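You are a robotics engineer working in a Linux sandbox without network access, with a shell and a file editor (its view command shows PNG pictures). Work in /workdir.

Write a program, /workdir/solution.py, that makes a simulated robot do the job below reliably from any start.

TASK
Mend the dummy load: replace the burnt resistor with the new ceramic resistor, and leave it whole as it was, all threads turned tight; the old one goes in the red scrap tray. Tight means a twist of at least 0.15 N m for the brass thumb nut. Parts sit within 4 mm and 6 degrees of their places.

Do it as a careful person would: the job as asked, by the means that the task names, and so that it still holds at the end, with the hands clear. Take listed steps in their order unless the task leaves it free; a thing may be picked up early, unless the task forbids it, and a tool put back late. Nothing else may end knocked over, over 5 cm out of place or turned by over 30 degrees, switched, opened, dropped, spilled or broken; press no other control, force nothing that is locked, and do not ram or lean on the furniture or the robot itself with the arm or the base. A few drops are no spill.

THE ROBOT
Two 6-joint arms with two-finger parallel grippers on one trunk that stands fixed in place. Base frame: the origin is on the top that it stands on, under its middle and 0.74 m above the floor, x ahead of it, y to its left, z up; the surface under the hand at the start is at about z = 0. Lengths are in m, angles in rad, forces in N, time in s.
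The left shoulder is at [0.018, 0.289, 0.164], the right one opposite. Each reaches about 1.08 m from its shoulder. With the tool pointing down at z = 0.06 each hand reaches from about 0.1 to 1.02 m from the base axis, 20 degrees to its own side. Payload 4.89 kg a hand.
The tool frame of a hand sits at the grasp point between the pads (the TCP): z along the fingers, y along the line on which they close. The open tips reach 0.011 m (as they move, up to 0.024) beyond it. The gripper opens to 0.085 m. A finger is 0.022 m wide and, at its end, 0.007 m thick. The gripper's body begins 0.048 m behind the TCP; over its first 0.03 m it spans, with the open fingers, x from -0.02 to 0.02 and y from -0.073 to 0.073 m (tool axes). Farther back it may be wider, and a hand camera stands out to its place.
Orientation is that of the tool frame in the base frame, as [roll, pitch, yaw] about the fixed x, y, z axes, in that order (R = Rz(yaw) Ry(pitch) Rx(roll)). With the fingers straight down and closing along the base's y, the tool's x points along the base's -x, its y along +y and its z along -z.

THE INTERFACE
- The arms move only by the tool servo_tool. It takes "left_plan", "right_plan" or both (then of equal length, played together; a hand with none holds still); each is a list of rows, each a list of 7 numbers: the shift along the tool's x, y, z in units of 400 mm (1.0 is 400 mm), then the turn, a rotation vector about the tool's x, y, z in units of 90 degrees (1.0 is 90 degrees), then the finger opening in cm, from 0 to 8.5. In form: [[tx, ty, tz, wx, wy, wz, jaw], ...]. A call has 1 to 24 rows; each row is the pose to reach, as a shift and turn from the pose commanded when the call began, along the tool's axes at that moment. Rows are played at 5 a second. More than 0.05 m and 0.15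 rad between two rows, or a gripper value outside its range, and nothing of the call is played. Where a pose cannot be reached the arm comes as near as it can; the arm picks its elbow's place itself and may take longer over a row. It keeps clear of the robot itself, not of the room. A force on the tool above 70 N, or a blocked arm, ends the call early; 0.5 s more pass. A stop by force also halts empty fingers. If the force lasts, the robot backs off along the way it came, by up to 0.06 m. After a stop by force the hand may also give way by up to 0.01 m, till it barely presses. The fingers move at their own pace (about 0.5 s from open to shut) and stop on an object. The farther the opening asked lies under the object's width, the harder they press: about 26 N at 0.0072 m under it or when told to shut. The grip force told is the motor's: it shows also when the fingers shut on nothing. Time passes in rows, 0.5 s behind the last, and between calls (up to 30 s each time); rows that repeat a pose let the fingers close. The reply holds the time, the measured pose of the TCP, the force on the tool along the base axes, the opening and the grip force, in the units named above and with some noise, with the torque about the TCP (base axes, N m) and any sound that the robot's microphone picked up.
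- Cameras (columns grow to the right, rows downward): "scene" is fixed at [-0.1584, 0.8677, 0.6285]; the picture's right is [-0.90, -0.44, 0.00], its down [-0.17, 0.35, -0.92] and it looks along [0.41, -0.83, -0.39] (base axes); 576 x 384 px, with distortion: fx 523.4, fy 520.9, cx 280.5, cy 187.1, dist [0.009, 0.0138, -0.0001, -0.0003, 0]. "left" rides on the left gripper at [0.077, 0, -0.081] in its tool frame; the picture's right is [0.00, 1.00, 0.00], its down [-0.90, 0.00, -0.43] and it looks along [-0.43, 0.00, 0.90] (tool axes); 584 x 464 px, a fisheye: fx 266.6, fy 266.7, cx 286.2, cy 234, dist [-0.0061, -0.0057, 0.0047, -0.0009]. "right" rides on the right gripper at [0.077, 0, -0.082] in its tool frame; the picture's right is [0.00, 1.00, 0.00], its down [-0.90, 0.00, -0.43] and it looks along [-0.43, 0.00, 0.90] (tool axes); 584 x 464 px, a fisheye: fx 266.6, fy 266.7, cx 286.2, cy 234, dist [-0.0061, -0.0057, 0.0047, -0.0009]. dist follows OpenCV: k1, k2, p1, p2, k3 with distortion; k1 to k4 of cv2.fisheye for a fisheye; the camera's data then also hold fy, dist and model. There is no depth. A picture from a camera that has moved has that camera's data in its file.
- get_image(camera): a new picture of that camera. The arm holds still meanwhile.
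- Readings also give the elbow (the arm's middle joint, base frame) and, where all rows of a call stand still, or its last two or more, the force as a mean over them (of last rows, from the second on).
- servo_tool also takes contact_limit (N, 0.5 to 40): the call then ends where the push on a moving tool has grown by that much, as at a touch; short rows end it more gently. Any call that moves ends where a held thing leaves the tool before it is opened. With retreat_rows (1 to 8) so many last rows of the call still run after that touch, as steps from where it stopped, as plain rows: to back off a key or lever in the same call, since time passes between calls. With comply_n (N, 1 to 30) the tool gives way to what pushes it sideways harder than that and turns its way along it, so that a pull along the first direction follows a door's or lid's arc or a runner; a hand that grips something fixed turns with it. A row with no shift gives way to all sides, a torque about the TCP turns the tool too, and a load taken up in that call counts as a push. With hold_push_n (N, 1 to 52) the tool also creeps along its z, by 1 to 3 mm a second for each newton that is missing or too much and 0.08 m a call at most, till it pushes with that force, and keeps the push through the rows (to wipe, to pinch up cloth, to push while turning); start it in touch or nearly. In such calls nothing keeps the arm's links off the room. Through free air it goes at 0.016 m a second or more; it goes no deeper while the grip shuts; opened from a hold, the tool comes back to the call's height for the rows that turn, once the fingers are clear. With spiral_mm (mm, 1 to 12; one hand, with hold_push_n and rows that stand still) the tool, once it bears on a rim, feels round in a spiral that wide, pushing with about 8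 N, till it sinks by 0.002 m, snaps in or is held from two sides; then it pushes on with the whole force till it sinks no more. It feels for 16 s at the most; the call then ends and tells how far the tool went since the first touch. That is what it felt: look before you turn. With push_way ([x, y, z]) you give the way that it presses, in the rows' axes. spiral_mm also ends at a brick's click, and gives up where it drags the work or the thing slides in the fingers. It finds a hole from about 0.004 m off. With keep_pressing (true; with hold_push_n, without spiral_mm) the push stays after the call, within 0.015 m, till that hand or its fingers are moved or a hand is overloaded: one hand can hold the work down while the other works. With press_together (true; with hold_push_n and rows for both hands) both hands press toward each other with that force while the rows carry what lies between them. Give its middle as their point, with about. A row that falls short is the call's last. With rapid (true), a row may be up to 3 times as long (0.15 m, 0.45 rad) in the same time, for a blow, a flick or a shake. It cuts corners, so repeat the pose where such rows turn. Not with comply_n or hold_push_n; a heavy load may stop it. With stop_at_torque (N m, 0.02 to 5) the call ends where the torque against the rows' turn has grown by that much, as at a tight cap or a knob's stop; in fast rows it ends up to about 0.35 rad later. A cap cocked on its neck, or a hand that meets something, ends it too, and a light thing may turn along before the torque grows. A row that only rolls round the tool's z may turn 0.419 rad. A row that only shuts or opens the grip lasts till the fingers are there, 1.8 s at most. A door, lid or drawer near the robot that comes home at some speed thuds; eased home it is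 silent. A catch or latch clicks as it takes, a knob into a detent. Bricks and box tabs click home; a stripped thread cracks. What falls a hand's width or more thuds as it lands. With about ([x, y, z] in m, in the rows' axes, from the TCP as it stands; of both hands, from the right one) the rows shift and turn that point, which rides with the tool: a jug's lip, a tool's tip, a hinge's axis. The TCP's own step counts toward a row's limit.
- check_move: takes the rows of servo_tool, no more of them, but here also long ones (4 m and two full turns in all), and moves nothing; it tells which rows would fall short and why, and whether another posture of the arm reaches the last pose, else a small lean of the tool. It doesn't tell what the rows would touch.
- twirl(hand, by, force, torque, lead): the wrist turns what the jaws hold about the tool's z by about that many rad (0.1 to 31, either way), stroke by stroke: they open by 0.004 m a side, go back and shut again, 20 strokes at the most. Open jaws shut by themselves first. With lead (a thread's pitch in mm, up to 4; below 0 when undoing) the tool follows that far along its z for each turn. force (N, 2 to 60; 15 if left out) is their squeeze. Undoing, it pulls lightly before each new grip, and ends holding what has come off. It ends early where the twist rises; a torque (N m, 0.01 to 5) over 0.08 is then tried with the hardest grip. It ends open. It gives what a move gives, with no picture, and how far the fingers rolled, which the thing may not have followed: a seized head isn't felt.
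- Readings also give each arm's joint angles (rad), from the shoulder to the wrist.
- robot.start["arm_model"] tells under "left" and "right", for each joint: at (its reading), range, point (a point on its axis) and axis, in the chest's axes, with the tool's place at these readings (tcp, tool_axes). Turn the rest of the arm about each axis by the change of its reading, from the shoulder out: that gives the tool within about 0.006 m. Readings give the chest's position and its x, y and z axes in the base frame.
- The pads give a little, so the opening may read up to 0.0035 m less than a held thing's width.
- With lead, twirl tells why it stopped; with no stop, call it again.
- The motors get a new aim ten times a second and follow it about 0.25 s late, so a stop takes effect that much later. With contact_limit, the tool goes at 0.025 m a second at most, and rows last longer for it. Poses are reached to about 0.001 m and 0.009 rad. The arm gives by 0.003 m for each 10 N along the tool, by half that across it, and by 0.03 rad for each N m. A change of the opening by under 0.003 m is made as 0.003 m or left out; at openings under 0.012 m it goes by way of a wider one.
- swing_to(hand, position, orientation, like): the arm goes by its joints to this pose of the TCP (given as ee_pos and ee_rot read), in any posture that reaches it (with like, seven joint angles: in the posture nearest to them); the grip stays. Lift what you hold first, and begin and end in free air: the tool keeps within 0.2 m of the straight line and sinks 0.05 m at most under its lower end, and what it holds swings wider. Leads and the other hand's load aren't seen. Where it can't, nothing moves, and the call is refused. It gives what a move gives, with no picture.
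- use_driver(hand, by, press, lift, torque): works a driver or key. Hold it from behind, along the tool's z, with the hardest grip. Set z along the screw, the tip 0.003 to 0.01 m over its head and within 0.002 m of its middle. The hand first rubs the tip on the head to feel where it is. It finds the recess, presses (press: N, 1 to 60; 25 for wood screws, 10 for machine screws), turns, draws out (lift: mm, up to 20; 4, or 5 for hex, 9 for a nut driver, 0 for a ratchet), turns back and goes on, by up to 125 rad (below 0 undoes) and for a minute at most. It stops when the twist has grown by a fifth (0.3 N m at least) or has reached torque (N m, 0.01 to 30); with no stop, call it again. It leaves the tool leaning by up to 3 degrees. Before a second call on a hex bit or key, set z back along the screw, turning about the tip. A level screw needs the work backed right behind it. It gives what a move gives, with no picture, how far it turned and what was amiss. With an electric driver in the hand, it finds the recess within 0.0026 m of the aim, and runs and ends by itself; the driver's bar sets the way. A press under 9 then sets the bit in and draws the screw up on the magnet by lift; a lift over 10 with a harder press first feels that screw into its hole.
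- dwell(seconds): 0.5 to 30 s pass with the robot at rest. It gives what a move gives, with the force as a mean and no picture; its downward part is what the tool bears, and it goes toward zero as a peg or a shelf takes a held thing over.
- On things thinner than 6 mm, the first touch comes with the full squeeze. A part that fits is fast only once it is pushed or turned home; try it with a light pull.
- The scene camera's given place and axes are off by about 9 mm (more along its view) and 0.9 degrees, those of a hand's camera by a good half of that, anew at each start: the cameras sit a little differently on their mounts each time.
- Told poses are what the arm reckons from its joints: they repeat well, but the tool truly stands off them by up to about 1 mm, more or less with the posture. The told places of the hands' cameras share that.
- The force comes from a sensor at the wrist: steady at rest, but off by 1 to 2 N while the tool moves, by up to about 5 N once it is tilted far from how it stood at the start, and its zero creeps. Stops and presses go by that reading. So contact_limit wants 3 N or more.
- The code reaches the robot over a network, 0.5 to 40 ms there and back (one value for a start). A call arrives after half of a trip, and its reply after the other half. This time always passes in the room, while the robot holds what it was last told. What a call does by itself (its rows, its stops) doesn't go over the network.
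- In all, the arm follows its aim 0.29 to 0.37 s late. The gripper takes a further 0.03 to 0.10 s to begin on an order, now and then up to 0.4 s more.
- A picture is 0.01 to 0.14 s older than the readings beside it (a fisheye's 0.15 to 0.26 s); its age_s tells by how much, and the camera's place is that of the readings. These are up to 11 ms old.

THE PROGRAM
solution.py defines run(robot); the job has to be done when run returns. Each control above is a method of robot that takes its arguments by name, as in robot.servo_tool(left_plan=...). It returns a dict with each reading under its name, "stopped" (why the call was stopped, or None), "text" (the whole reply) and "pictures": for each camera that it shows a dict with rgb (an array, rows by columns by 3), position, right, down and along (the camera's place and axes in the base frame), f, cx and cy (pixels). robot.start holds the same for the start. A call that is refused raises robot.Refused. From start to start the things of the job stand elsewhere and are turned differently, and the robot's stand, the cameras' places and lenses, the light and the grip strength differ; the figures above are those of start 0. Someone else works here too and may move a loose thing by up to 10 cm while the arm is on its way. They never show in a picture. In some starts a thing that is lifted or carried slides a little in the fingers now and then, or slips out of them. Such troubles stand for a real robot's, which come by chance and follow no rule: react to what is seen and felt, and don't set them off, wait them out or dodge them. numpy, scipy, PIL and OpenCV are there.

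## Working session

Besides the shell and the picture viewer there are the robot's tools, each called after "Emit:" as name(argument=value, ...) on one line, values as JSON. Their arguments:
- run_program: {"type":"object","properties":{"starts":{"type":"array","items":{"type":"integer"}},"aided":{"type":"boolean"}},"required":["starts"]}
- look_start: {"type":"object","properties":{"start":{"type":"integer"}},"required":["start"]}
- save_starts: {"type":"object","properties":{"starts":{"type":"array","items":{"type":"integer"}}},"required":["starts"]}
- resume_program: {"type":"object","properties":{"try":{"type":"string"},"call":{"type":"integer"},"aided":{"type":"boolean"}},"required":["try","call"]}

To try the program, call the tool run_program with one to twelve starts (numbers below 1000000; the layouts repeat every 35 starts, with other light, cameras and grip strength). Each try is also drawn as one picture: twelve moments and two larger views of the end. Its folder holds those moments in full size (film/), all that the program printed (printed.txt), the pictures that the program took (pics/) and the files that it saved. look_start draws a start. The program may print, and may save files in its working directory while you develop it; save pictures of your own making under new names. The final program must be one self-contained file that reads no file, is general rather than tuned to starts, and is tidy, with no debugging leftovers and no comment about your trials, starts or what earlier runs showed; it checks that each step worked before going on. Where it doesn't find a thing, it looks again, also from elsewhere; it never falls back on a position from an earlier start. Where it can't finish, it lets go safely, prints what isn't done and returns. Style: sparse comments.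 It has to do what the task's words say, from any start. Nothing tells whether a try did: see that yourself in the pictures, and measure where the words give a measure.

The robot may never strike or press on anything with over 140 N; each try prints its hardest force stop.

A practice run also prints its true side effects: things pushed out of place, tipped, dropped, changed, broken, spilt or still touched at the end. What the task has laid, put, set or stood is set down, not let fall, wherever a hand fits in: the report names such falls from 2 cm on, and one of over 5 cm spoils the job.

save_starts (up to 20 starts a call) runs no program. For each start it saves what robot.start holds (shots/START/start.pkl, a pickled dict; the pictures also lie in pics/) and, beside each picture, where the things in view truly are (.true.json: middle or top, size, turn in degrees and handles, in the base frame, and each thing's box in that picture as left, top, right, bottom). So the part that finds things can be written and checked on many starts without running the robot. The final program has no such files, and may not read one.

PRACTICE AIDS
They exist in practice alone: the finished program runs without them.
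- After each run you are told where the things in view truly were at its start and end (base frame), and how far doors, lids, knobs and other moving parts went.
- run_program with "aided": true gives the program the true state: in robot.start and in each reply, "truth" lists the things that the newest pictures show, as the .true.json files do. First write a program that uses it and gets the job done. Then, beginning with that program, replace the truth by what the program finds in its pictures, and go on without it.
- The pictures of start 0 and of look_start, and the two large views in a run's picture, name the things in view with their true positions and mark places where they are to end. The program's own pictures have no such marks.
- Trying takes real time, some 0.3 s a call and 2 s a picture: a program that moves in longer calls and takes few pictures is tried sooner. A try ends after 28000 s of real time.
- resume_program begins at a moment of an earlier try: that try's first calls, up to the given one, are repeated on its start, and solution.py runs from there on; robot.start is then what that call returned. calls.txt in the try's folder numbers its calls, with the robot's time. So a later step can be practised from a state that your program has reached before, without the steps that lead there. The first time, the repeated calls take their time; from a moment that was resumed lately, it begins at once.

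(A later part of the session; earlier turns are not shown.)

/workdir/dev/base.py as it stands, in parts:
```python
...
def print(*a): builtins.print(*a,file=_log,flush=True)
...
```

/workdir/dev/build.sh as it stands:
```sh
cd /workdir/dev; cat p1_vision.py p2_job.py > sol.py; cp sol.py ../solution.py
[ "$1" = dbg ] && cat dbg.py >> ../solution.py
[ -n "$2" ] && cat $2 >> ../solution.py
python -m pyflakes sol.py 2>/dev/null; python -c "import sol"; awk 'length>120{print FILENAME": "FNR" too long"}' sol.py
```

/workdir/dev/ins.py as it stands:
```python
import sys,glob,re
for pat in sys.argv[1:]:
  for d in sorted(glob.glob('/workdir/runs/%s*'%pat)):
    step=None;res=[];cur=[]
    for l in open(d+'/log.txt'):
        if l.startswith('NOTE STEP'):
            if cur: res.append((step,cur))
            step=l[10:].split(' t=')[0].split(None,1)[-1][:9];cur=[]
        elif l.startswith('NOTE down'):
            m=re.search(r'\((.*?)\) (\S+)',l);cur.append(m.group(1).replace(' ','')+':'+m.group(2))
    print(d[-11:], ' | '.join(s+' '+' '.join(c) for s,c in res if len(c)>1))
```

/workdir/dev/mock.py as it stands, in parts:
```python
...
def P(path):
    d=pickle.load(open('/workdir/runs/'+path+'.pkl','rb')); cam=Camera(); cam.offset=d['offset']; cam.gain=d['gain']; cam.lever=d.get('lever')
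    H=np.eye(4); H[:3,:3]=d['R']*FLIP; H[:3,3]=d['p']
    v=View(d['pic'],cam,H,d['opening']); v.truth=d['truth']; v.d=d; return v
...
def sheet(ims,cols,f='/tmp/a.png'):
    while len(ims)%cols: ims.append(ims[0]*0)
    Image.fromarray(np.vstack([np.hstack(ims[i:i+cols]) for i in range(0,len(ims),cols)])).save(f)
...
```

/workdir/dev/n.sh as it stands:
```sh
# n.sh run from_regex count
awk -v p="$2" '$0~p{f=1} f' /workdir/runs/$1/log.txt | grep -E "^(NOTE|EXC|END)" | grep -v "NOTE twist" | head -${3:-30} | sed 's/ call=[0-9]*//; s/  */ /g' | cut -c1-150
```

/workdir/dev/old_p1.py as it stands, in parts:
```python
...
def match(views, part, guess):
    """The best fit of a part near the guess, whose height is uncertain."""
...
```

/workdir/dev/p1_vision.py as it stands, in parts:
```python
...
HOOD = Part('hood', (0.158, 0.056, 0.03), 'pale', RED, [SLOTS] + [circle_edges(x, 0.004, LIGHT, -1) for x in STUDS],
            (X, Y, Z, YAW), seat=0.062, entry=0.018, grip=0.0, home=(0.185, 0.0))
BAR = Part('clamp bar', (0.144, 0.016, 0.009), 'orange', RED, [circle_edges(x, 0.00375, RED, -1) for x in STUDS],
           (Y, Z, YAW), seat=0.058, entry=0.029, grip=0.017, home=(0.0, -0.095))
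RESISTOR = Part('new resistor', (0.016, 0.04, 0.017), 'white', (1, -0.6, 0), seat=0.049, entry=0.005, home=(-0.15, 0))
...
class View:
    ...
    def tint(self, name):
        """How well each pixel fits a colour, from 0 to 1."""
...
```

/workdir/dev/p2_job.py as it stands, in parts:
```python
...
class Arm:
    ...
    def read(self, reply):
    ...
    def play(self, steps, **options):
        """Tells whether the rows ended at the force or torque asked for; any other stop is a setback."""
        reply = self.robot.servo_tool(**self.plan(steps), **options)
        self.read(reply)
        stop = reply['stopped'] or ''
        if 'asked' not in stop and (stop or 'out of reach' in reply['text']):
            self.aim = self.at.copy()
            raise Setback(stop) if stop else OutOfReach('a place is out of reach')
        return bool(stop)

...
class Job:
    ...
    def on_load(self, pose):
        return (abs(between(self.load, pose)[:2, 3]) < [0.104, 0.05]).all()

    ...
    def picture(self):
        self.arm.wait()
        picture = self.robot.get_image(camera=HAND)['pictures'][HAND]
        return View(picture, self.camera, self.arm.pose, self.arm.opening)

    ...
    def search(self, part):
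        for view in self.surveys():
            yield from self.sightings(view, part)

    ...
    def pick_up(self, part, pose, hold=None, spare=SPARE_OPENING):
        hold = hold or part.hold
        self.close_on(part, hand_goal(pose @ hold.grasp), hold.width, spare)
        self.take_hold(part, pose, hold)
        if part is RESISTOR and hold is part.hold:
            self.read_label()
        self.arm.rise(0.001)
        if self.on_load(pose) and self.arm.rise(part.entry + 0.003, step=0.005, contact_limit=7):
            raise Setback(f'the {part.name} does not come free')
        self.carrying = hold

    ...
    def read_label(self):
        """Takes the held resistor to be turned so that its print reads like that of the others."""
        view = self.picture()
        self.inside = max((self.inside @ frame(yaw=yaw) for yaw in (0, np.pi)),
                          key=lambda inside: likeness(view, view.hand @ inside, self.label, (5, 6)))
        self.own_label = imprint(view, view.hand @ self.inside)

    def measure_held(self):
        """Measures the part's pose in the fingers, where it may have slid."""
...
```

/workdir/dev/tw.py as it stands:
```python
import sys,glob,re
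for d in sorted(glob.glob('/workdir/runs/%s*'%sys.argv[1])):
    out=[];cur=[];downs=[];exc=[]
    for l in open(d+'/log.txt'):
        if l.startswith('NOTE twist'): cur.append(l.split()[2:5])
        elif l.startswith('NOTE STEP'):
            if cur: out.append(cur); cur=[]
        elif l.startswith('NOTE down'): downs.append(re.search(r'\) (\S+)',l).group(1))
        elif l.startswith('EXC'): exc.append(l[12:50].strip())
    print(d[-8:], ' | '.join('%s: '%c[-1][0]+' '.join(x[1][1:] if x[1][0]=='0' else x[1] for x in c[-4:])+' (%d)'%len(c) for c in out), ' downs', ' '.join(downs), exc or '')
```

Emit:
run_program(starts=[50,1079,1071,1042,1021,1075,1026,1025,1022,1004,1043,1016])

```text
start 50: the program ran to its end; ended at 869 s after 642 calls; force stops 0; side effects: none; picture: runs/036_start50/film.png
truly, at the start (base frame, m): ceramic resistor middle [0.421, -0.019, 0.019], turned -133.0 degrees; grey vented hood middle [0.33, 0.03, 0.057], turned -90.0 degrees; brass thumb nut middle [0.33, 0.094, 0.079], turned -90.0 degrees; brass thumb nut middle [0.33, -0.034, 0.079], turned -90.0 degrees; red scrap tray top [0.255, -0.185, 0.014], turned -90.0 degrees; dummy load leaflet middle [0.586, 0.009, 0.133], turned -93.0 degrees; finned heat sink middle [0.33, 0.021, 0.049], turned -90.0 degrees; red scrap tray middle [0.255, -0.185, 0.022], turned -90.0 degrees; green job board middle [0.32, 0.03, 0.012], turned -90.0 degrees; duster middle [0.302, 0.501, 0.018], its own corners [[0.232, 0.476, 0.001], [0.18, 0.528, 0.007], [0.45, 0.506, 0.001], [0.328, 0.386, 0.001]], 28% lying open
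truly, at the end (base frame, m): ceramic resistor middle [0.328, -0.009, 0.051], turned -90.0 degrees; grey vented hood middle [0.329, 0.029, 0.057], turned -90.0 degrees; brass thumb nut middle [0.329, 0.093, 0.079], turned -101.0 degrees; brass thumb nut middle [0.328, -0.035, 0.079], turned -89.0 degrees; burnt resistor middle [0.256, -0.185, 0.023], turned -180.0 degrees; red scrap tray top [0.255, -0.185, 0.014], turned -90.0 degrees; finned heat sink middle [0.328, 0.02, 0.049], turned -90.0 degrees; green job board middle [0.32, 0.03, 0.012], turned -90.0 degrees; dummy load leaflet middle [0.586, 0.009, 0.133], turned -93.0 degrees; red scrap tray middle [0.255, -0.185, 0.022], turned -90.0 degrees
The dummy load is mended.

start 1079: the program ran to its end; ended at 882 s after 647 calls; force stops 0; side effects: none; picture: runs/036_start1079/film.png
truly, at the start (base frame, m): ceramic resistor middle [0.34, 0.153, 0.019], turned 68.0 degrees; grey vented hood middle [0.33, 0.03, 0.057], turned -90.0 degrees; brass thumb nut middle [0.33, 0.094, 0.079], turned -90.0 degrees; brass thumb nut middle [0.33, -0.034, 0.079], turned -90.0 degrees; red scrap tray top [0.255, -0.185, 0.014], turned -90.0 degrees; dummy load leaflet middle [0.584, 0.027, 0.133], turned -87.0 degrees; finned heat sink middle [0.33, 0.021, 0.049], turned -90.0 degrees; green job board middle [0.32, 0.03, 0.012], turned -90.0 degrees; red scrap tray middle [0.255, -0.185, 0.022], turned -90.0 degrees; duster middle [0.302, 0.501, 0.018], its own corners [[0.232, 0.476, 0.001], [0.18, 0.528, 0.007], [0.45, 0.506, 0.001], [0.328, 0.386, 0.001]], 28% lying open
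truly, at the end (base frame, m): ceramic resistor middle [0.329, -0.007, 0.051], turned -90.0 degrees; grey vented hood middle [0.33, 0.031, 0.057], turned -90.0 degrees; brass thumb nut middle [0.329, 0.094, 0.079], turned -99.0 degrees; brass thumb nut middle [0.329, -0.034, 0.079], turned -80.0 degrees; burnt resistor middle [0.256, -0.184, 0.023], turned -180.0 degrees; red scrap tray top [0.256, -0.185, 0.014], turned -90.0 degrees; finned heat sink middle [0.329, 0.021, 0.049], turned -90.0 degrees; green job board middle [0.32, 0.03, 0.012], turned -90.0 degrees; dummy load leaflet middle [0.584, 0.027, 0.133], turned -87.0 degrees; red scrap tray middle [0.256, -0.185, 0.022], turned -90.0 degrees
The dummy load is mended.

start 1071: the program ran to its end; ended at 999 s after 734 calls; force stops 0; side effects: none; picture: runs/036_start1071/film.png
truly, at the start (base frame, m): ceramic resistor middle [0.409, -0.02, 0.019], turned -161.0 degrees; grey vented hood middle [0.33, -0.02, 0.057], turned -90.0 degrees; brass thumb nut middle [0.33, 0.044, 0.079], turned -90.0 degrees; brass thumb nut middle [0.33, -0.084, 0.079], turned -90.0 degrees; red scrap tray top [0.255, -0.235, 0.014], turned -90.0 degrees; dummy load leaflet middle [0.593, -0.02, 0.133], turned -89.0 degrees; finned heat sink middle [0.33, -0.029, 0.049], turned -90.0 degrees; red scrap tray middle [0.255, -0.235, 0.022], turned -90.0 degrees; green job board middle [0.32, -0.02, 0.012], turned -90.0 degrees
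truly, at the end (base frame, m): ceramic resistor middle [0.331, -0.058, 0.051], turned -90.0 degrees; grey vented hood middle [0.331, -0.019, 0.057], turned -90.0 degrees; brass thumb nut middle [0.331, 0.045, 0.079], turned -109.0 degrees; brass thumb nut middle [0.33, -0.083, 0.079], turned -109.0 degrees; burnt resistor middle [0.257, -0.234, 0.023], turned -180.0 degrees; red scrap tray top [0.256, -0.234, 0.014], turned -90.0 degrees; finned heat sink middle [0.33, -0.028, 0.049], turned -90.0 degrees; green job board middle [0.321, -0.019, 0.012], turned -90.0 degrees; dummy load leaflet middle [0.593, -0.02, 0.133], turned -89.0 degrees; red scrap tray middle [0.256, -0.234, 0.022], turned -90.0 degrees
Setback: the fingers met something at the hood.
The dummy load is mended.

start 1042: the program ran to its end; ended at 999 s after 780 calls; force stops 0; side effects: none; picture: runs/036_start1042/film.png
truly, at the start (base frame, m): ceramic resistor middle [0.411, 0.028, 0.019], turned -96.0 degrees; grey vented hood middle [0.33, 0.13, 0.057], turned -90.0 degrees; brass thumb nut middle [0.33, 0.194, 0.079], turned -90.0 degrees; brass thumb nut middle [0.33, 0.066, 0.079], turned -90.0 degrees; red scrap tray top [0.255, -0.085, 0.014], turned -90.0 degrees; dummy load leaflet middle [0.584, 0.094, 0.133], turned -90.0 degrees; duster middle [0.302, 0.601, 0.018], its own corners [[0.232, 0.576, 0.001], [0.18, 0.628, 0.007], [0.45, 0.606, 0.001], [0.328, 0.486, 0.001]], 28% lying open; finned heat sink middle [0.33, 0.121, 0.049], turned -90.0 degrees
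truly, at the end (base frame, m): ceramic resistor middle [0.33, 0.092, 0.051], turned -90.0 degrees; grey vented hood middle [0.33, 0.13, 0.057], turned -90.0 degrees; brass thumb nut middle [0.331, 0.194, 0.079], turned -110.0 degrees; brass thumb nut middle [0.33, 0.066, 0.079], turned -111.0 degrees; burnt resistor middle [0.256, -0.084, 0.023], turned -180.0 degrees; red scrap tray top [0.255, -0.085, 0.014], turned -90.0 degrees; finned heat sink middle [0.33, 0.121, 0.049], turned -90.0 degrees; green job board middle [0.32, 0.13, 0.012], turned -90.0 degrees; dummy load leaflet middle [0.584, 0.094, 0.133], turned -90.0 degrees; red scrap tray middle [0.255, -0.085, 0.022], turned -90.0 degrees
Setback: the hood has shifted in the fingers.
The dummy load is mended.

start 1021: the program ran to its end; ended at 877 s after 661 calls; force stops 0; side effects: none; picture: runs/036_start1021/film.png
truly, at the start (base frame, m): ceramic resistor middle [0.365, 0.253, 0.019], turned 133.0 degrees; grey vented hood middle [0.33, 0.13, 0.057], turned -90.0 degrees; brass thumb nut middle [0.33, 0.194, 0.079], turned -90.0 degrees; brass thumb nut middle [0.33, 0.066, 0.079], turned -90.0 degrees; red scrap tray top [0.255, -0.085, 0.014], turned -90.0 degrees; dummy load leaflet middle [0.582, 0.099, 0.133], turned -91.0 degrees; finned heat sink middle [0.33, 0.121, 0.049], turned -90.0 degrees; green job board middle [0.32, 0.13, 0.012], turned -90.0 degrees; red scrap tray middle [0.255, -0.085, 0.022], turned -90.0 degrees; duster middle [0.302, 0.601, 0.018], its own corners [[0.232, 0.576, 0.001], [0.18, 0.628, 0.007], [0.45, 0.606, 0.001], [0.328, 0.486, 0.001]], 28% lying open
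truly, at the end (base frame, m): ceramic resistor middle [0.329, 0.091, 0.051], turned -91.0 degrees; grey vented hood middle [0.329, 0.129, 0.057], turned -91.0 degrees; brass thumb nut middle [0.33, 0.193, 0.079], turned -111.0 degrees; brass thumb nut middle [0.328, 0.065, 0.079], turned -102.0 degrees; burnt resistor middle [0.256, -0.084, 0.023], turned -180.0 degrees; red scrap tray top [0.255, -0.085, 0.014], turned -90.0 degrees; finned heat sink middle [0.328, 0.12, 0.049], turned -91.0 degrees; green job board middle [0.32, 0.13, 0.012], turned -90.0 degrees; dummy load leaflet middle [0.582, 0.099, 0.133], turned -91.0 degrees; red scrap tray middle [0.255, -0.085, 0.022], turned -90.0 degrees
The dummy load is mended.

start 1075: the program ran to its end; ended at 979 s after 744 calls; force stops 0; side effects: none; picture: runs/036_start1075/film.png
truly, at the start (base frame, m): ceramic resistor middle [0.396, -0.075, 0.019], turned 24.0 degrees; grey vented hood middle [0.28, 0.08, 0.057], turned -90.0 degrees; brass thumb nut middle [0.28, 0.144, 0.079], turned -90.0 degrees; brass thumb nut middle [0.28, 0.016, 0.079], turned -90.0 degrees; dummy load leaflet middle [0.54, 0.214, 0.133], turned -92.0 degrees; finned heat sink middle [0.28, 0.071, 0.049], turned -90.0 degrees; green job board middle [0.27, 0.08, 0.012], turned -90.0 degrees
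truly, at the end (base frame, m): ceramic resistor middle [0.279, 0.042, 0.051], turned -90.0 degrees; grey vented hood middle [0.279, 0.08, 0.057], turned -91.0 degrees; brass thumb nut middle [0.28, 0.144, 0.079], turned -115.0 degrees; brass thumb nut middle [0.279, 0.016, 0.079], turned -110.0 degrees; burnt resistor middle [0.205, -0.135, 0.023], turned 180.0 degrees; red scrap tray top [0.205, -0.135, 0.014], turned -90.0 degrees; finned heat sink middle [0.279, 0.071, 0.049], turned -90.0 degrees; green job board middle [0.27, 0.08, 0.012], turned -90.0 degrees; dummy load leaflet middle [0.54, 0.214, 0.133], turned -92.0 degrees; red scrap tray middle [0.205, -0.135, 0.022], turned -90.0 degrees
Setback: stopped in row 1 (right hand): the held thing left the tool; the commanded pose is now the measured one.
Setback: stopped in row 4 (right hand): the held thing left the tool; the commanded pose is now the measured one.
The dummy load is mended.

start 1026: the program ran to its end; ended at 876 s after 637 calls; force stops 0; side effects: none; picture: runs/036_start1026/film.png
truly, at the start (base frame, m): ceramic resistor middle [0.483, -0.036, 0.019], turned 115.0 degrees; grey vented hood middle [0.38, 0.13, 0.057], turned -90.0 degrees; brass thumb nut middle [0.38, 0.194, 0.079], turned -90.0 degrees; brass thumb nut middle [0.38, 0.066, 0.079], turned -90.0 degrees; red scrap tray top [0.305, -0.085, 0.014], turned -90.0 degrees; dummy load leaflet middle [0.643, 0.166, 0.133], turned -90.0 degrees; red scrap tray middle [0.305, -0.085, 0.022], turned -90.0 degrees; duster middle [0.352, 0.601, 0.018], its own corners [[0.282, 0.576, 0.001], [0.23, 0.628, 0.007], [0.5, 0.606, 0.001], [0.378, 0.486, 0.001]], 28% lying open; finned heat sink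 middle [0.38, 0.121, 0.049], turned -90.0 degrees; green job board middle [0.37, 0.13, 0.012], turned -90.0 degrees
truly, at the end (base frame, m): ceramic resistor middle [0.379, 0.091, 0.051], turned -91.0 degrees; grey vented hood middle [0.378, 0.129, 0.057], turned -90.0 degrees; brass thumb nut middle [0.379, 0.194, 0.079], turned -100.0 degrees; brass thumb nut middle [0.378, 0.066, 0.079], turned -93.0 degrees; burnt resistor middle [0.306, -0.086, 0.023], turned -180.0 degrees; red scrap tray top [0.305, -0.085, 0.014], turned -90.0 degrees; finned heat sink middle [0.378, 0.121, 0.049], turned -90.0 degrees; green job board middle [0.37, 0.13, 0.012], turned -90.0 degrees; dummy load leaflet middle [0.643, 0.166, 0.133], turned -90.0 degrees; red scrap tray middle [0.305, -0.085, 0.022], turned -90.0 degrees
The dummy load is mended.

start 1025: the program ran to its end; ended at 859 s after 645 calls; force stops 0; side effects: none; picture: runs/036_start1025/film.png
truly, at the start (base frame, m): ceramic resistor middle [0.398, -0.048, 0.019], turned -43.0 degrees; grey vented hood middle [0.38, 0.13, 0.057], turned -90.0 degrees; brass thumb nut middle [0.38, 0.194, 0.079], turned -90.0 degrees; brass thumb nut middle [0.38, 0.066, 0.079], turned -90.0 degrees; red scrap tray top [0.305, -0.085, 0.014], turned -90.0 degrees; dummy load leaflet middle [0.634, 0.209, 0.133], turned -88.0 degrees; red scrap tray middle [0.305, -0.085, 0.022], turned -90.0 degrees; finned heat sink middle [0.38, 0.121, 0.049], turned -90.0 degrees; green job board middle [0.37, 0.13, 0.012], turned -90.0 degrees; duster middle [0.352, 0.601, 0.018], its own corners [[0.282, 0.576, 0.001], [0.23, 0.628, 0.007], [0.5, 0.606, 0.001], [0.378, 0.486, 0.001]], 28% lying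 open
truly, at the end (base frame, m): ceramic resistor middle [0.378, 0.092, 0.051], turned -90.0 degrees; grey vented hood middle [0.38, 0.13, 0.057], turned -90.0 degrees; brass thumb nut middle [0.38, 0.194, 0.079], turned -107.0 degrees; brass thumb nut middle [0.379, 0.066, 0.079], turned -113.0 degrees; burnt resistor middle [0.306, -0.085, 0.023], turned -180.0 degrees; red scrap tray top [0.306, -0.085, 0.014], turned -90.0 degrees; finned heat sink middle [0.378, 0.121, 0.049], turned -90.0 degrees; green job board middle [0.371, 0.13, 0.012], turned -90.0 degrees; dummy load leaflet middle [0.634, 0.209, 0.133], turned -88.0 degrees; red scrap tray middle [0.306, -0.085, 0.022], turned -90.0 degrees
The dummy load is mended.

start 1022: the program ran to its end; ended at 849 s after 635 calls; force stops 0; side effects: none; picture: runs/036_start1022/film.png
truly, at the start (base frame, m): ceramic resistor middle [0.426, -0.1, 0.019], turned -155.0 degrees; grey vented hood middle [0.33, 0.03, 0.057], turned -90.0 degrees; brass thumb nut middle [0.33, 0.094, 0.079], turned -90.0 degrees; brass thumb nut middle [0.33, -0.034, 0.079], turned -90.0 degrees; red scrap tray top [0.255, -0.185, 0.014], turned -90.0 degrees; dummy load leaflet middle [0.589, 0.073, 0.133], turned -92.0 degrees; red scrap tray middle [0.255, -0.185, 0.022], turned -90.0 degrees; finned heat sink middle [0.329, 0.021, 0.049], turned -90.0 degrees
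truly, at the end (base frame, m): ceramic resistor middle [0.328, -0.009, 0.051], turned -90.0 degrees; grey vented hood middle [0.328, 0.029, 0.057], turned -90.0 degrees; brass thumb nut middle [0.328, 0.094, 0.079], turned -97.0 degrees; brass thumb nut middle [0.328, -0.034, 0.079], turned -86.0 degrees; burnt resistor middle [0.255, -0.185, 0.023], turned -180.0 degrees; red scrap tray top [0.255, -0.185, 0.014], turned -90.0 degrees; finned heat sink middle [0.328, 0.021, 0.049], turned -90.0 degrees; green job board middle [0.32, 0.03, 0.012], turned -90.0 degrees; dummy load leaflet middle [0.589, 0.073, 0.133], turned -92.0 degrees; red scrap tray middle [0.255, -0.185, 0.022], turned -90.0 degrees
The dummy load is mended.

start 1004: the program ran to its end; ended at 864 s after 674 calls; force stops 0; side effects: none; picture: runs/036_start1004/film.png
truly, at the start (base frame, m): ceramic resistor middle [0.405, -0.029, 0.019], turned -164.0 degrees; grey vented hood middle [0.28, 0.08, 0.057], turned -90.0 degrees; brass thumb nut middle [0.28, 0.144, 0.079], turned -90.0 degrees; brass thumb nut middle [0.28, 0.016, 0.079], turned -90.0 degrees; red scrap tray top [0.205, -0.135, 0.014], turned -90.0 degrees; dummy load leaflet middle [0.543, 0.065, 0.133], turned -91.0 degrees; finned heat sink middle [0.28, 0.071, 0.049], turned -90.0 degrees; green job board middle [0.27, 0.08, 0.012], turned -90.0 degrees; red scrap tray middle [0.205, -0.135, 0.022], turned -90.0 degrees
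truly, at the end (base frame, m): ceramic resistor middle [0.278, 0.041, 0.051], turned -90.0 degrees; grey vented hood middle [0.278, 0.079, 0.057], turned -90.0 degrees; brass thumb nut middle [0.279, 0.143, 0.079], turned -105.0 degrees; brass thumb nut middle [0.278, 0.015, 0.079], turned -116.0 degrees; burnt resistor middle [0.206, -0.135, 0.023], turned -180.0 degrees; red scrap tray top [0.205, -0.135, 0.014], turned -90.0 degrees; finned heat sink middle [0.278, 0.07, 0.049], turned -90.0 degrees; green job board middle [0.27, 0.08, 0.012], turned -90.0 degrees; dummy load leaflet middle [0.543, 0.065, 0.133], turned -91.0 degrees; red scrap tray middle [0.205, -0.135, 0.022], turned -90.0 degrees
Setback: the right thumb nut was not between the fingers.
The dummy load is mended.

start 1043: the program ran to its end; ended at 942 s after 678 calls; force stops 0; side effects: none; picture: runs/036_start1043/film.png
truly, at the start (base frame, m): ceramic resistor middle [0.383, -0.121, 0.019], turned -147.0 degrees; grey vented hood middle [0.28, 0.08, 0.057], turned -90.0 degrees; brass thumb nut middle [0.28, 0.144, 0.079], turned -90.0 degrees; brass thumb nut middle [0.28, 0.016, 0.079], turned -90.0 degrees; red scrap tray top [0.205, -0.135, 0.014], turned -90.0 degrees; dummy load leaflet middle [0.529, 0.119, 0.133], turned -89.0 degrees; finned heat sink middle [0.28, 0.071, 0.049], turned -90.0 degrees; red scrap tray middle [0.205, -0.135, 0.022], turned -90.0 degrees
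truly, at the end (base frame, m): ceramic resistor middle [0.279, 0.042, 0.051], turned -90.0 degrees; grey vented hood middle [0.279, 0.08, 0.057], turned -90.0 degrees; brass thumb nut middle [0.279, 0.143, 0.079], turned -113.0 degrees; brass thumb nut middle [0.279, 0.015, 0.079], turned -109.0 degrees; burnt resistor middle [0.206, -0.135, 0.023], turned 180.0 degrees; red scrap tray top [0.205, -0.135, 0.014], turned -90.0 degrees; finned heat sink middle [0.278, 0.07, 0.049], turned -90.0 degrees; green job board middle [0.27, 0.08, 0.012], turned -90.0 degrees; dummy load leaflet middle [0.529, 0.119, 0.133], turned -89.0 degrees; red scrap tray middle [0.205, -0.135, 0.022], turned -90.0 degrees
Setback: the fingers met something at the hood.
The dummy load is mended.

start 1016: the program ran to its end; ended at 903 s after 671 calls; force stops 0; side effects: none; picture: runs/036_start1016/film.png
truly, at the start (base frame, m): ceramic resistor middle [0.388, 0.033, 0.019], turned 64.0 degrees; grey vented hood middle [0.28, 0.08, 0.057], turned -90.0 degrees; brass thumb nut middle [0.28, 0.144, 0.079], turned -90.0 degrees; brass thumb nut middle [0.28, 0.016, 0.079], turned -90.0 degrees; red scrap tray top [0.205, -0.135, 0.014], turned -90.0 degrees; dummy load leaflet middle [0.54, 0.057, 0.133], turned -89.0 degrees; finned heat sink middle [0.28, 0.071, 0.049], turned -90.0 degrees; green job board middle [0.27, 0.08, 0.012], turned -90.0 degrees; duster middle [0.252, 0.551, 0.018], its own corners [[0.182, 0.526, 0.001], [0.13, 0.578, 0.007], [0.4, 0.556, 0.001], [0.278, 0.436, 0.001]], 28% lying open
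truly, at the end (base frame, m): ceramic resistor middle [0.279, 0.041, 0.051], turned -91.0 degrees; grey vented hood middle [0.279, 0.08, 0.057], turned -90.0 degrees; brass thumb nut middle [0.279, 0.143, 0.079], turned -104.0 degrees; brass thumb nut middle [0.279, 0.015, 0.079], turned -110.0 degrees; burnt resistor middle [0.206, -0.135, 0.023], turned -180.0 degrees; red scrap tray top [0.205, -0.135, 0.014], turned -90.0 degrees; finned heat sink middle [0.278, 0.07, 0.049], turned -90.0 degrees; green job board middle [0.27, 0.08, 0.012], turned -90.0 degrees; dummy load leaflet middle [0.54, 0.057, 0.133], turned -89.0 degrees; red scrap tray middle [0.205, -0.135, 0.022], turned -90.0 degrees
Setback: the fingers met something at the hood.
The dummy load is mended.
```

```bash
cd /workdir; python dev/tw.py 036 | cut -c1-130; cat > dev/mg.py <<'EOF'
import sys,glob,re
for pat in sys.argv[1:]:
  for d in sorted(glob.glob('/workdir/runs/%s*'%pat)):
    t=open(d+'/log.txt').read(); step='';o={'held':[],'seated':[],'located':[]}
    for l in t.split('\n'):
        if l.startswith('NOTE STEP'): step=l[10:].split(' t=')[0].split(None,1)[-1][:1]
        m=re.match(r'NOTE (held|seated) (\S+)',l)
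        if m: o[m[1]].append(step+m[2][1:] if m[2][0]=='0' else step+m[2])
        m=re.match(r'NOTE located (\S).* (\S+) t=',l)
        if m: o['located'].append(m[1]+m[2].lstrip('0'))
    cal=re.search(r'(\S+) \(.off',t)[1]
    fr=min(float(x) for x in re.findall(r'fit 192 .*\] (\S+)',t) or [9])
    print(d.split('start')[-1],'cal',cal,'fr',fr,' | '.join(k[0]+' '+' '.join(v) for k,v in o.items()))
EOF
python dev/mg.py 036; grep -o "^  fit [0-9]*" runs/036_start50/log.txt | sort | uniq -c | tr '\n' ' '; for s in 1071 1043 1016; do sh dev/n.sh 036_start$s "STEP put_on hood" 8 | grep -E "posture|EXC" | cut -c1-90; done; sh dev/n.sh 036_start1042 "STEP put_on hood" 14 | cut -c1-90
```

```text
tart1004 -0.10: .127 .187 .287 .277 (4) | -0.13: .090 .170 .200 .270 (11)  downs 0.1 -0.6 -0.2 0.3 -0.0 ['the right thumb nut was 
tart1016 -0.09: .110 .160 .220 .260 (8) | -0.10: .177 .207 .267 (3)  downs -0.2 0.1 0.1 0.1 0.1 ['the fingers met something at the
tart1021 -0.07: .147 .197 .237 .317 (4) | -0.12: .113 .203 .233 .353 (7)  downs 0.3 -0.9 0.0 -0.1 0.1 
tart1022 -0.10: .143 .163 .243 .283 (4) | -0.06: .167 .247 .307 (3)  downs -0.1 0.4 -0.5 0.4 -0.0 
tart1025 -0.09: .170 .250 .290 (3) | -0.19: .203 .173 .243 .293 (8)  downs 0.0 -3.9 -0.2 0.3 0.0 
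tart1026 -0.14: .090 .150 .230 .280 (7) | -0.08: .190 .250 .310 (3)  downs -0.1 -0.8 -0.1 0.1 0.4 
tart1042 -0.09: .110 .140 .220 .280 (4) | -0.11: .147 .187 .257 .317 (6)  downs -0.0 0.0 0.4 -0.1 -0.5 ['the hood has shifted in t
tart1043 -0.09: .100 .160 .230 .290 (4) | -0.12: .127 .027 .223 .323 (7)  downs 0.0 -0.2 0.2 -0.3 -0.0 ['the fingers met something
tart1071 -0.15: .113 .163 .213 .263 (4) | -0.19: .093 .143 .213 .253 (6)  downs 0.1 -0.1 0.0 8.1 7.9 8.5 -0.5 7.9 0.1 ['the finger
tart1075 -0.09: .090 .130 .210 .270 (4) | -0.12: -0.020 .193 .213 .313 (7)  downs 0.2 1.2 0.1 -0.3 0.1 ['stopped in row 1 (right h
tart1079 -0.07: .173 .193 .293 (3) | -0.07: .180 .240 .280 (3)  downs 0.0 1.0 -0.0 8.9 8.0 8.8 0.3 -0.1 
_start50 -0.10: .093 .183 .213 .293 (6) | -0.08: .177 .287 .287 (3)  downs -0.1 -2.2 0.2 -0.2 0.1 
1004 cal 1.0 fr 0.99 h n.91 c.85 h.81 r.89 l.81 | s n.93 c.85 h.64 | l s.54 s.54 n.71 c.74 h.58 r.71 r.72 l.70 s.55
1016 cal 1.0 fr 0.97 h n.92 c.81 h.73 r.80 l.77 | s n.95 c.90 h.61 | l s.55 s.54 n.65 c.75 h.58 h.57 r.70 l.72 s.54
1021 cal 1.0 fr 1.0 h n.93 c.82 h.77 r.87 l.84 | s n.90 c.86 h.65 | l s.50 s.50 n.56 n.69 c.69 h.60 r.68 l.67 s.50
1022 cal 1.0 fr 0.99 h n.93 c.80 h.86 r.97 l.90 | s n.92 c.92 h.66 | l s.52 s.54 n.71 c.75 h.59 r.67 l.67 s.54
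1025 cal 1.0 fr 1.0 h n.93 c.94 h.86 r.95 l.80 | s n.88 c.92 h.66 | l s.60 s.60 n.62 c.72 h.76 r.68 l.70 s.59
1026 cal 1.0 fr 0.98 h n.96 c.88 h.89 r.94 l.81 | s n.81 c.93 h.67 | l s.57 s.58 n.64 c.78 h.60 r.71 l.67 s.58
1042 cal 1.0 fr 0.98 h n.94 c.87 h.24 h.85 r.85 l.81 | s n.91 c.94 h.68 | l s.52 s.53 n.63 n.69 c.72 h.63 h.82 h.64 r.68 l.70 s.52
1043 cal 1.0 fr 0.98 h n.92 c.78 h.87 r.74 l.77 | s n.92 c.87 h.66 | l s.56 s.55 n.68 c.72 h.61 h.58 r.70 l.73 s.55
1071 cal 0.98 fr 0.99 h n.96 c.91 h.85 r.91 r.92 r.88 r.91 l.76 l.83 | s n.94 c.91 h.67 | l s.35 s.38 n.59 c.63 h.47 h.48 r.64 l.62 s.39
1075 cal 1.0 fr 0.96 h n.94 c.84 h.82 r.88 l.83 | s n.96 c.90 h.66 | l c.58 c.78 s.55 s.55 n.69 c.77 c.76 h.68 r.70 l.72 s.56
1079 cal 1.0 fr 0.96 h n.95 c.81 h.78 r.94 r.87 r.87 r.88 l.78 | s n.90 c.85 h.64 | l s.55 s.54 n.67 c.79 h.68 r.73 l.69 s.54
50 cal 1.0 fr 0.97 h n.85 c.88 h.84 r.90 l.81 | s n.93 c.86 h.65 | l s.57 s.57 n.68 c.80 h.75 r.71 l.68 s.57
      1   fit 132       6   fit 192       3   fit 240       3   fit 356       6   fit 370      12   fit 66      19   fit 766       8   fit 86 NOTE posture t=568 pic=61 [329.3 164.2 40.4 -0. 0. 150.6]
EXC Setback the fingers met something at the hood
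NOTE posture t=596 pic=67 [267.8 187.8 40.4 0. 0. 151.3]
NOTE posture t=519 pic=52 [280.8 264.1 40.3 0. 0. 30.1]
EXC Setback the fingers met something at the hood
NOTE posture t=557 pic=58 [223.7 294.3 40.3 0. 0. 28.8]
NOTE posture t=506 pic=51 [278.6 264.5 40.6 0. 0. 30.4]
EXC Setback the fingers met something at the hood
NOTE posture t=544 pic=57 [236.9 301.8 40.6 -0. 0. 33.5]
NOTE STEP put_on hood t=533 pic=52 
NOTE located hood 0.63 t=554 pic=58 [329.8 314.4 9.5 180. 0. -29.7]
NOTE posture t=554 pic=58 [330.1 314.4 40.1 0. -0. 150.2]
NOTE held 0.24 t=572 pic=59 [-1.1 -1.1 2.4 0. 0. -0.5]
EXC Setback the hood has shifted in the fingers
NOTE set 24.0 t=586 pic=60 
NOTE located hood 0.82 t=612 pic=66 [359. 385.7 45.9 -13.6 0.9 -92.9]
NOTE posture t=612 pic=66 [359. 385.7 47.1 13.6 -0.9 87.1]
NOTE rearrange spare 0.012 width 0.056 t=617 pic=67 [358.5 386. 45.1 13.6 0. 87.3]
NOTE to t=617 pic=67 [257.5 321.9 38.1 0. 0.9 90.1]
NOTE set 1.8 t=638 pic=67 
NOTE located hood 0.64 t=662 pic=72 [258.1 321.4 39.8 0. 0. -89.8]
NOTE posture t=662 pic=72 [258. 321. 40.1 0. 0. 90.1]
NOTE held 0.85 t=681 pic=73 [-0.2 -0.2 -0.1 0. 0. -0.1]
```

```bash
cd /workdir/dev && cat > /tmp/q.py <<'EOF'
from mock import *
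ims=[P('036_start1042/p%03d'%k).picture['rgb'] for k in (59,60)]
v=P('036_start1071/p%03d'%int(sys.argv[1])); ims+=[np.clip(v.rgb,0,255).astype(np.uint8),(np.dstack([v.tint('red')]*3)*255).astype(np.uint8)]
sheet(ims,2)
EOF
sed -i '1i import sys; sys.path.insert(0,"/workdir/dev")' /tmp/q.py; k=$(grep -m1 "located scrap" ../runs/036_start1071/log.txt | sed 's/.*pic=\([0-9]*\).*/\1/'); python /tmp/q.py $k; awk '/NOTE posture t=554/{f=1} f' ../runs/036_start1042/log.txt | grep "^  \. " | head -16 | sed 's/  */ /g; s/servo_tool//' | cut -c1-150; python ins.py 036 | awk 'NF>1'
```

```text
 . 429 t=558  8 [330.9 314.3 134.8] [-3.138, 0.002, -0.52] F [-0.6, -0.2, 0.4] M [0.02, -0.07, -0.01] op 0.0683 0.1 j7 -1.578 
 . 430 t=561  13 {'contact_limit': 5} [330.6 314.7 70. ] [-3.14, 0.002, -0.522] F [0.3, -0.2, 0.9] M [0.03, 0.04, 0.02] op 0.0683 0.1 j7 -1.574 
 . 431 t=563  6 {'contact_limit': 5} [330.8 314.8 39.6] [-3.14, 0.002, -0.522] F [-0.4, -1.0, 0.8] M [0.15, -0.06, 0.03] op 0.0683 0.1 j7 -1.574 
 . 432 t=564  2 [330.6 314.8 40.7] [-3.14, 0.002, -0.522] F [-0.4, -0.4, 0.0] M [0.04, -0.04, 0.01] op 0.0683 0.0 j7 -1.574 
 . 433 t=565  2 [330.5 314.1 39.4] [-3.14, 0.002, -0.522] F [0.1, -0.7, -0.1] M [0.1, 0.02, 0.01] op 0.0683 0.0 j7 -1.574 
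 . 434 t=566  2 [330.6 314.4 40.5] [-3.138, 0.0, -0.524] F [-0.7, -1.1, 2.4] M [0.21, 0.07, -0.01] op 0.0561 30.7 j7 -1.573 
 . 435 t=567  1 [330.6 314.4 40.8] [-3.138, -0.002, -0.522] F [-0.8, 0.0, 0.7] M [0.08, -0.09, 0.01] op 0.0561 31.0 j7 -1.573 
 . 436 t=568  4 [330.5 313.9 130.4] [-3.138, -0.002, -0.524] F [-0.5, -1.2, -1.2] M [0.13, -0.1, -0.01] op 0.0561 30.4 j7 -1.573 
 . 437 t=571  8 [329.7 129.5 130.5] [-3.141, -0.001, -1.571] F [0.0, 0.9, -1.1] M [-0.19, 0.02, 0.0] op 0.0561 30.3 j7 -0.677 
 . 438 t=572 dwell {'seconds': 0.5} [329.7 129.4 130.1] [-3.141, -0.001, -1.571] F [0.2, 0.1, -0.8] M [-0.08, 0.05, 0.0] op 0.0561 30.4 j7 -0.677 
 . 440 t=573 dwell {'seconds': 0.5} [329.7 129.4 130.1] [-3.141, -0.001, -1.571] F [0.2, 0.0, -0.7] M [-0.06, 0.05, -0.01] op 0.0561 30.5 j7 -0.677 
 . 441 t=574  4 {'contact_limit': 8} [330.1 129.2 150.7] [-3.141, -0.001, -1.571] F [-0.2, -1.0, -1.3] M [0.07, -0.02, -0.01] op 0.0561 31.1 j7 -0.677
 . 443 t=577  12 [369.5 129.8 299.7] [3.14, -0.005, -3.138] F [-0.5, -0.5, -0.7] M [0.08, 0.0, 0.0] op 0.0561 30.5 j7 0.838 
 . 444 t=578 dwell {'seconds': 0.5} [369.3 129.9 299.4] [3.136, 0.002, 3.138] F [-1.5, -1.4, -1.2] M [0.21, -0.14, 0.0] op 0.0561 30.3 j7 0.846 
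 . 447 t=582  12 [354. 321.9 130.6] [-3.137, 0.0, -1.574] F [-0.3, -0.8, -0.7] M [0.06, -0.02, 0.01] op 0.0561 30.7 j7 -0.541 
 . 448 t=586  16 {'contact_limit': 4} [354. 321.9 64.5] [-3.138, 0.002, -1.574] F [-0.7, -0.4, -0.6] M [-0.01, -0.1, 0.02] op 0.0561 31.1 j7 -0.541 st
6_start1071 right thu 0,0:8.1 0,0:7.9 1,0:8.5 -1,0:-0.5 | left thum -1,0:7.9 0,0:0.1
6_start1079 right thu 0,0:8.9 0,0:8.0 1,0:8.8 -1,0:0.3
```

View /tmp/a.png

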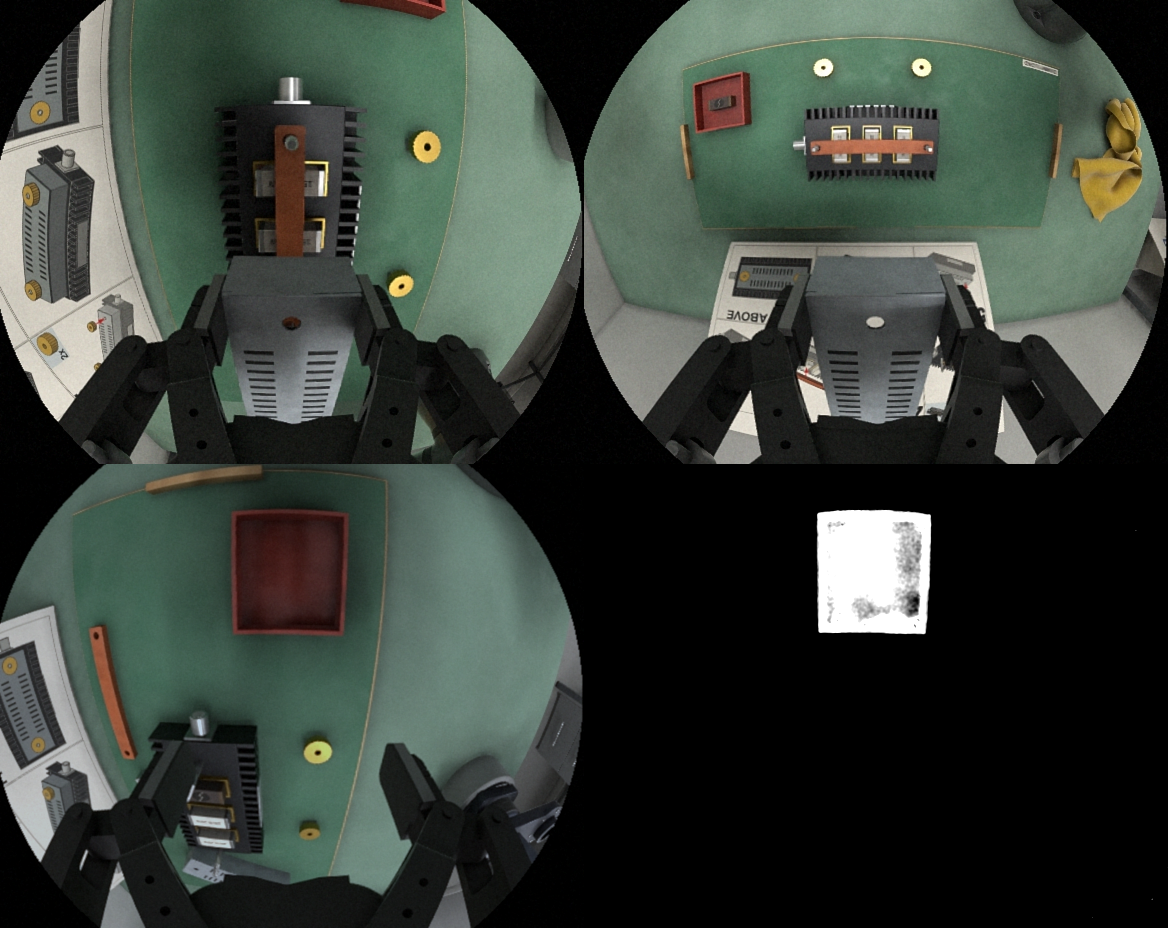

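```bash
cd /workdir && python - <<'EOF'
p='dev/p2_job.py'; s=open(p).read()
s=s.replace("""        if part is RESISTOR and hold is part.hold:
            self.read_label()
""","""        if hold is part.hold and part is RESISTOR:
            self.read_label()
        elif hold is part.hold and part in (HOOD, BAR) and not self.on_load(pose):
            self.measure_held()
""")
open(p,'w').write(s)
EOF
sh dev/build.sh dbg
```

```text
sol.py: 1136 too long
```

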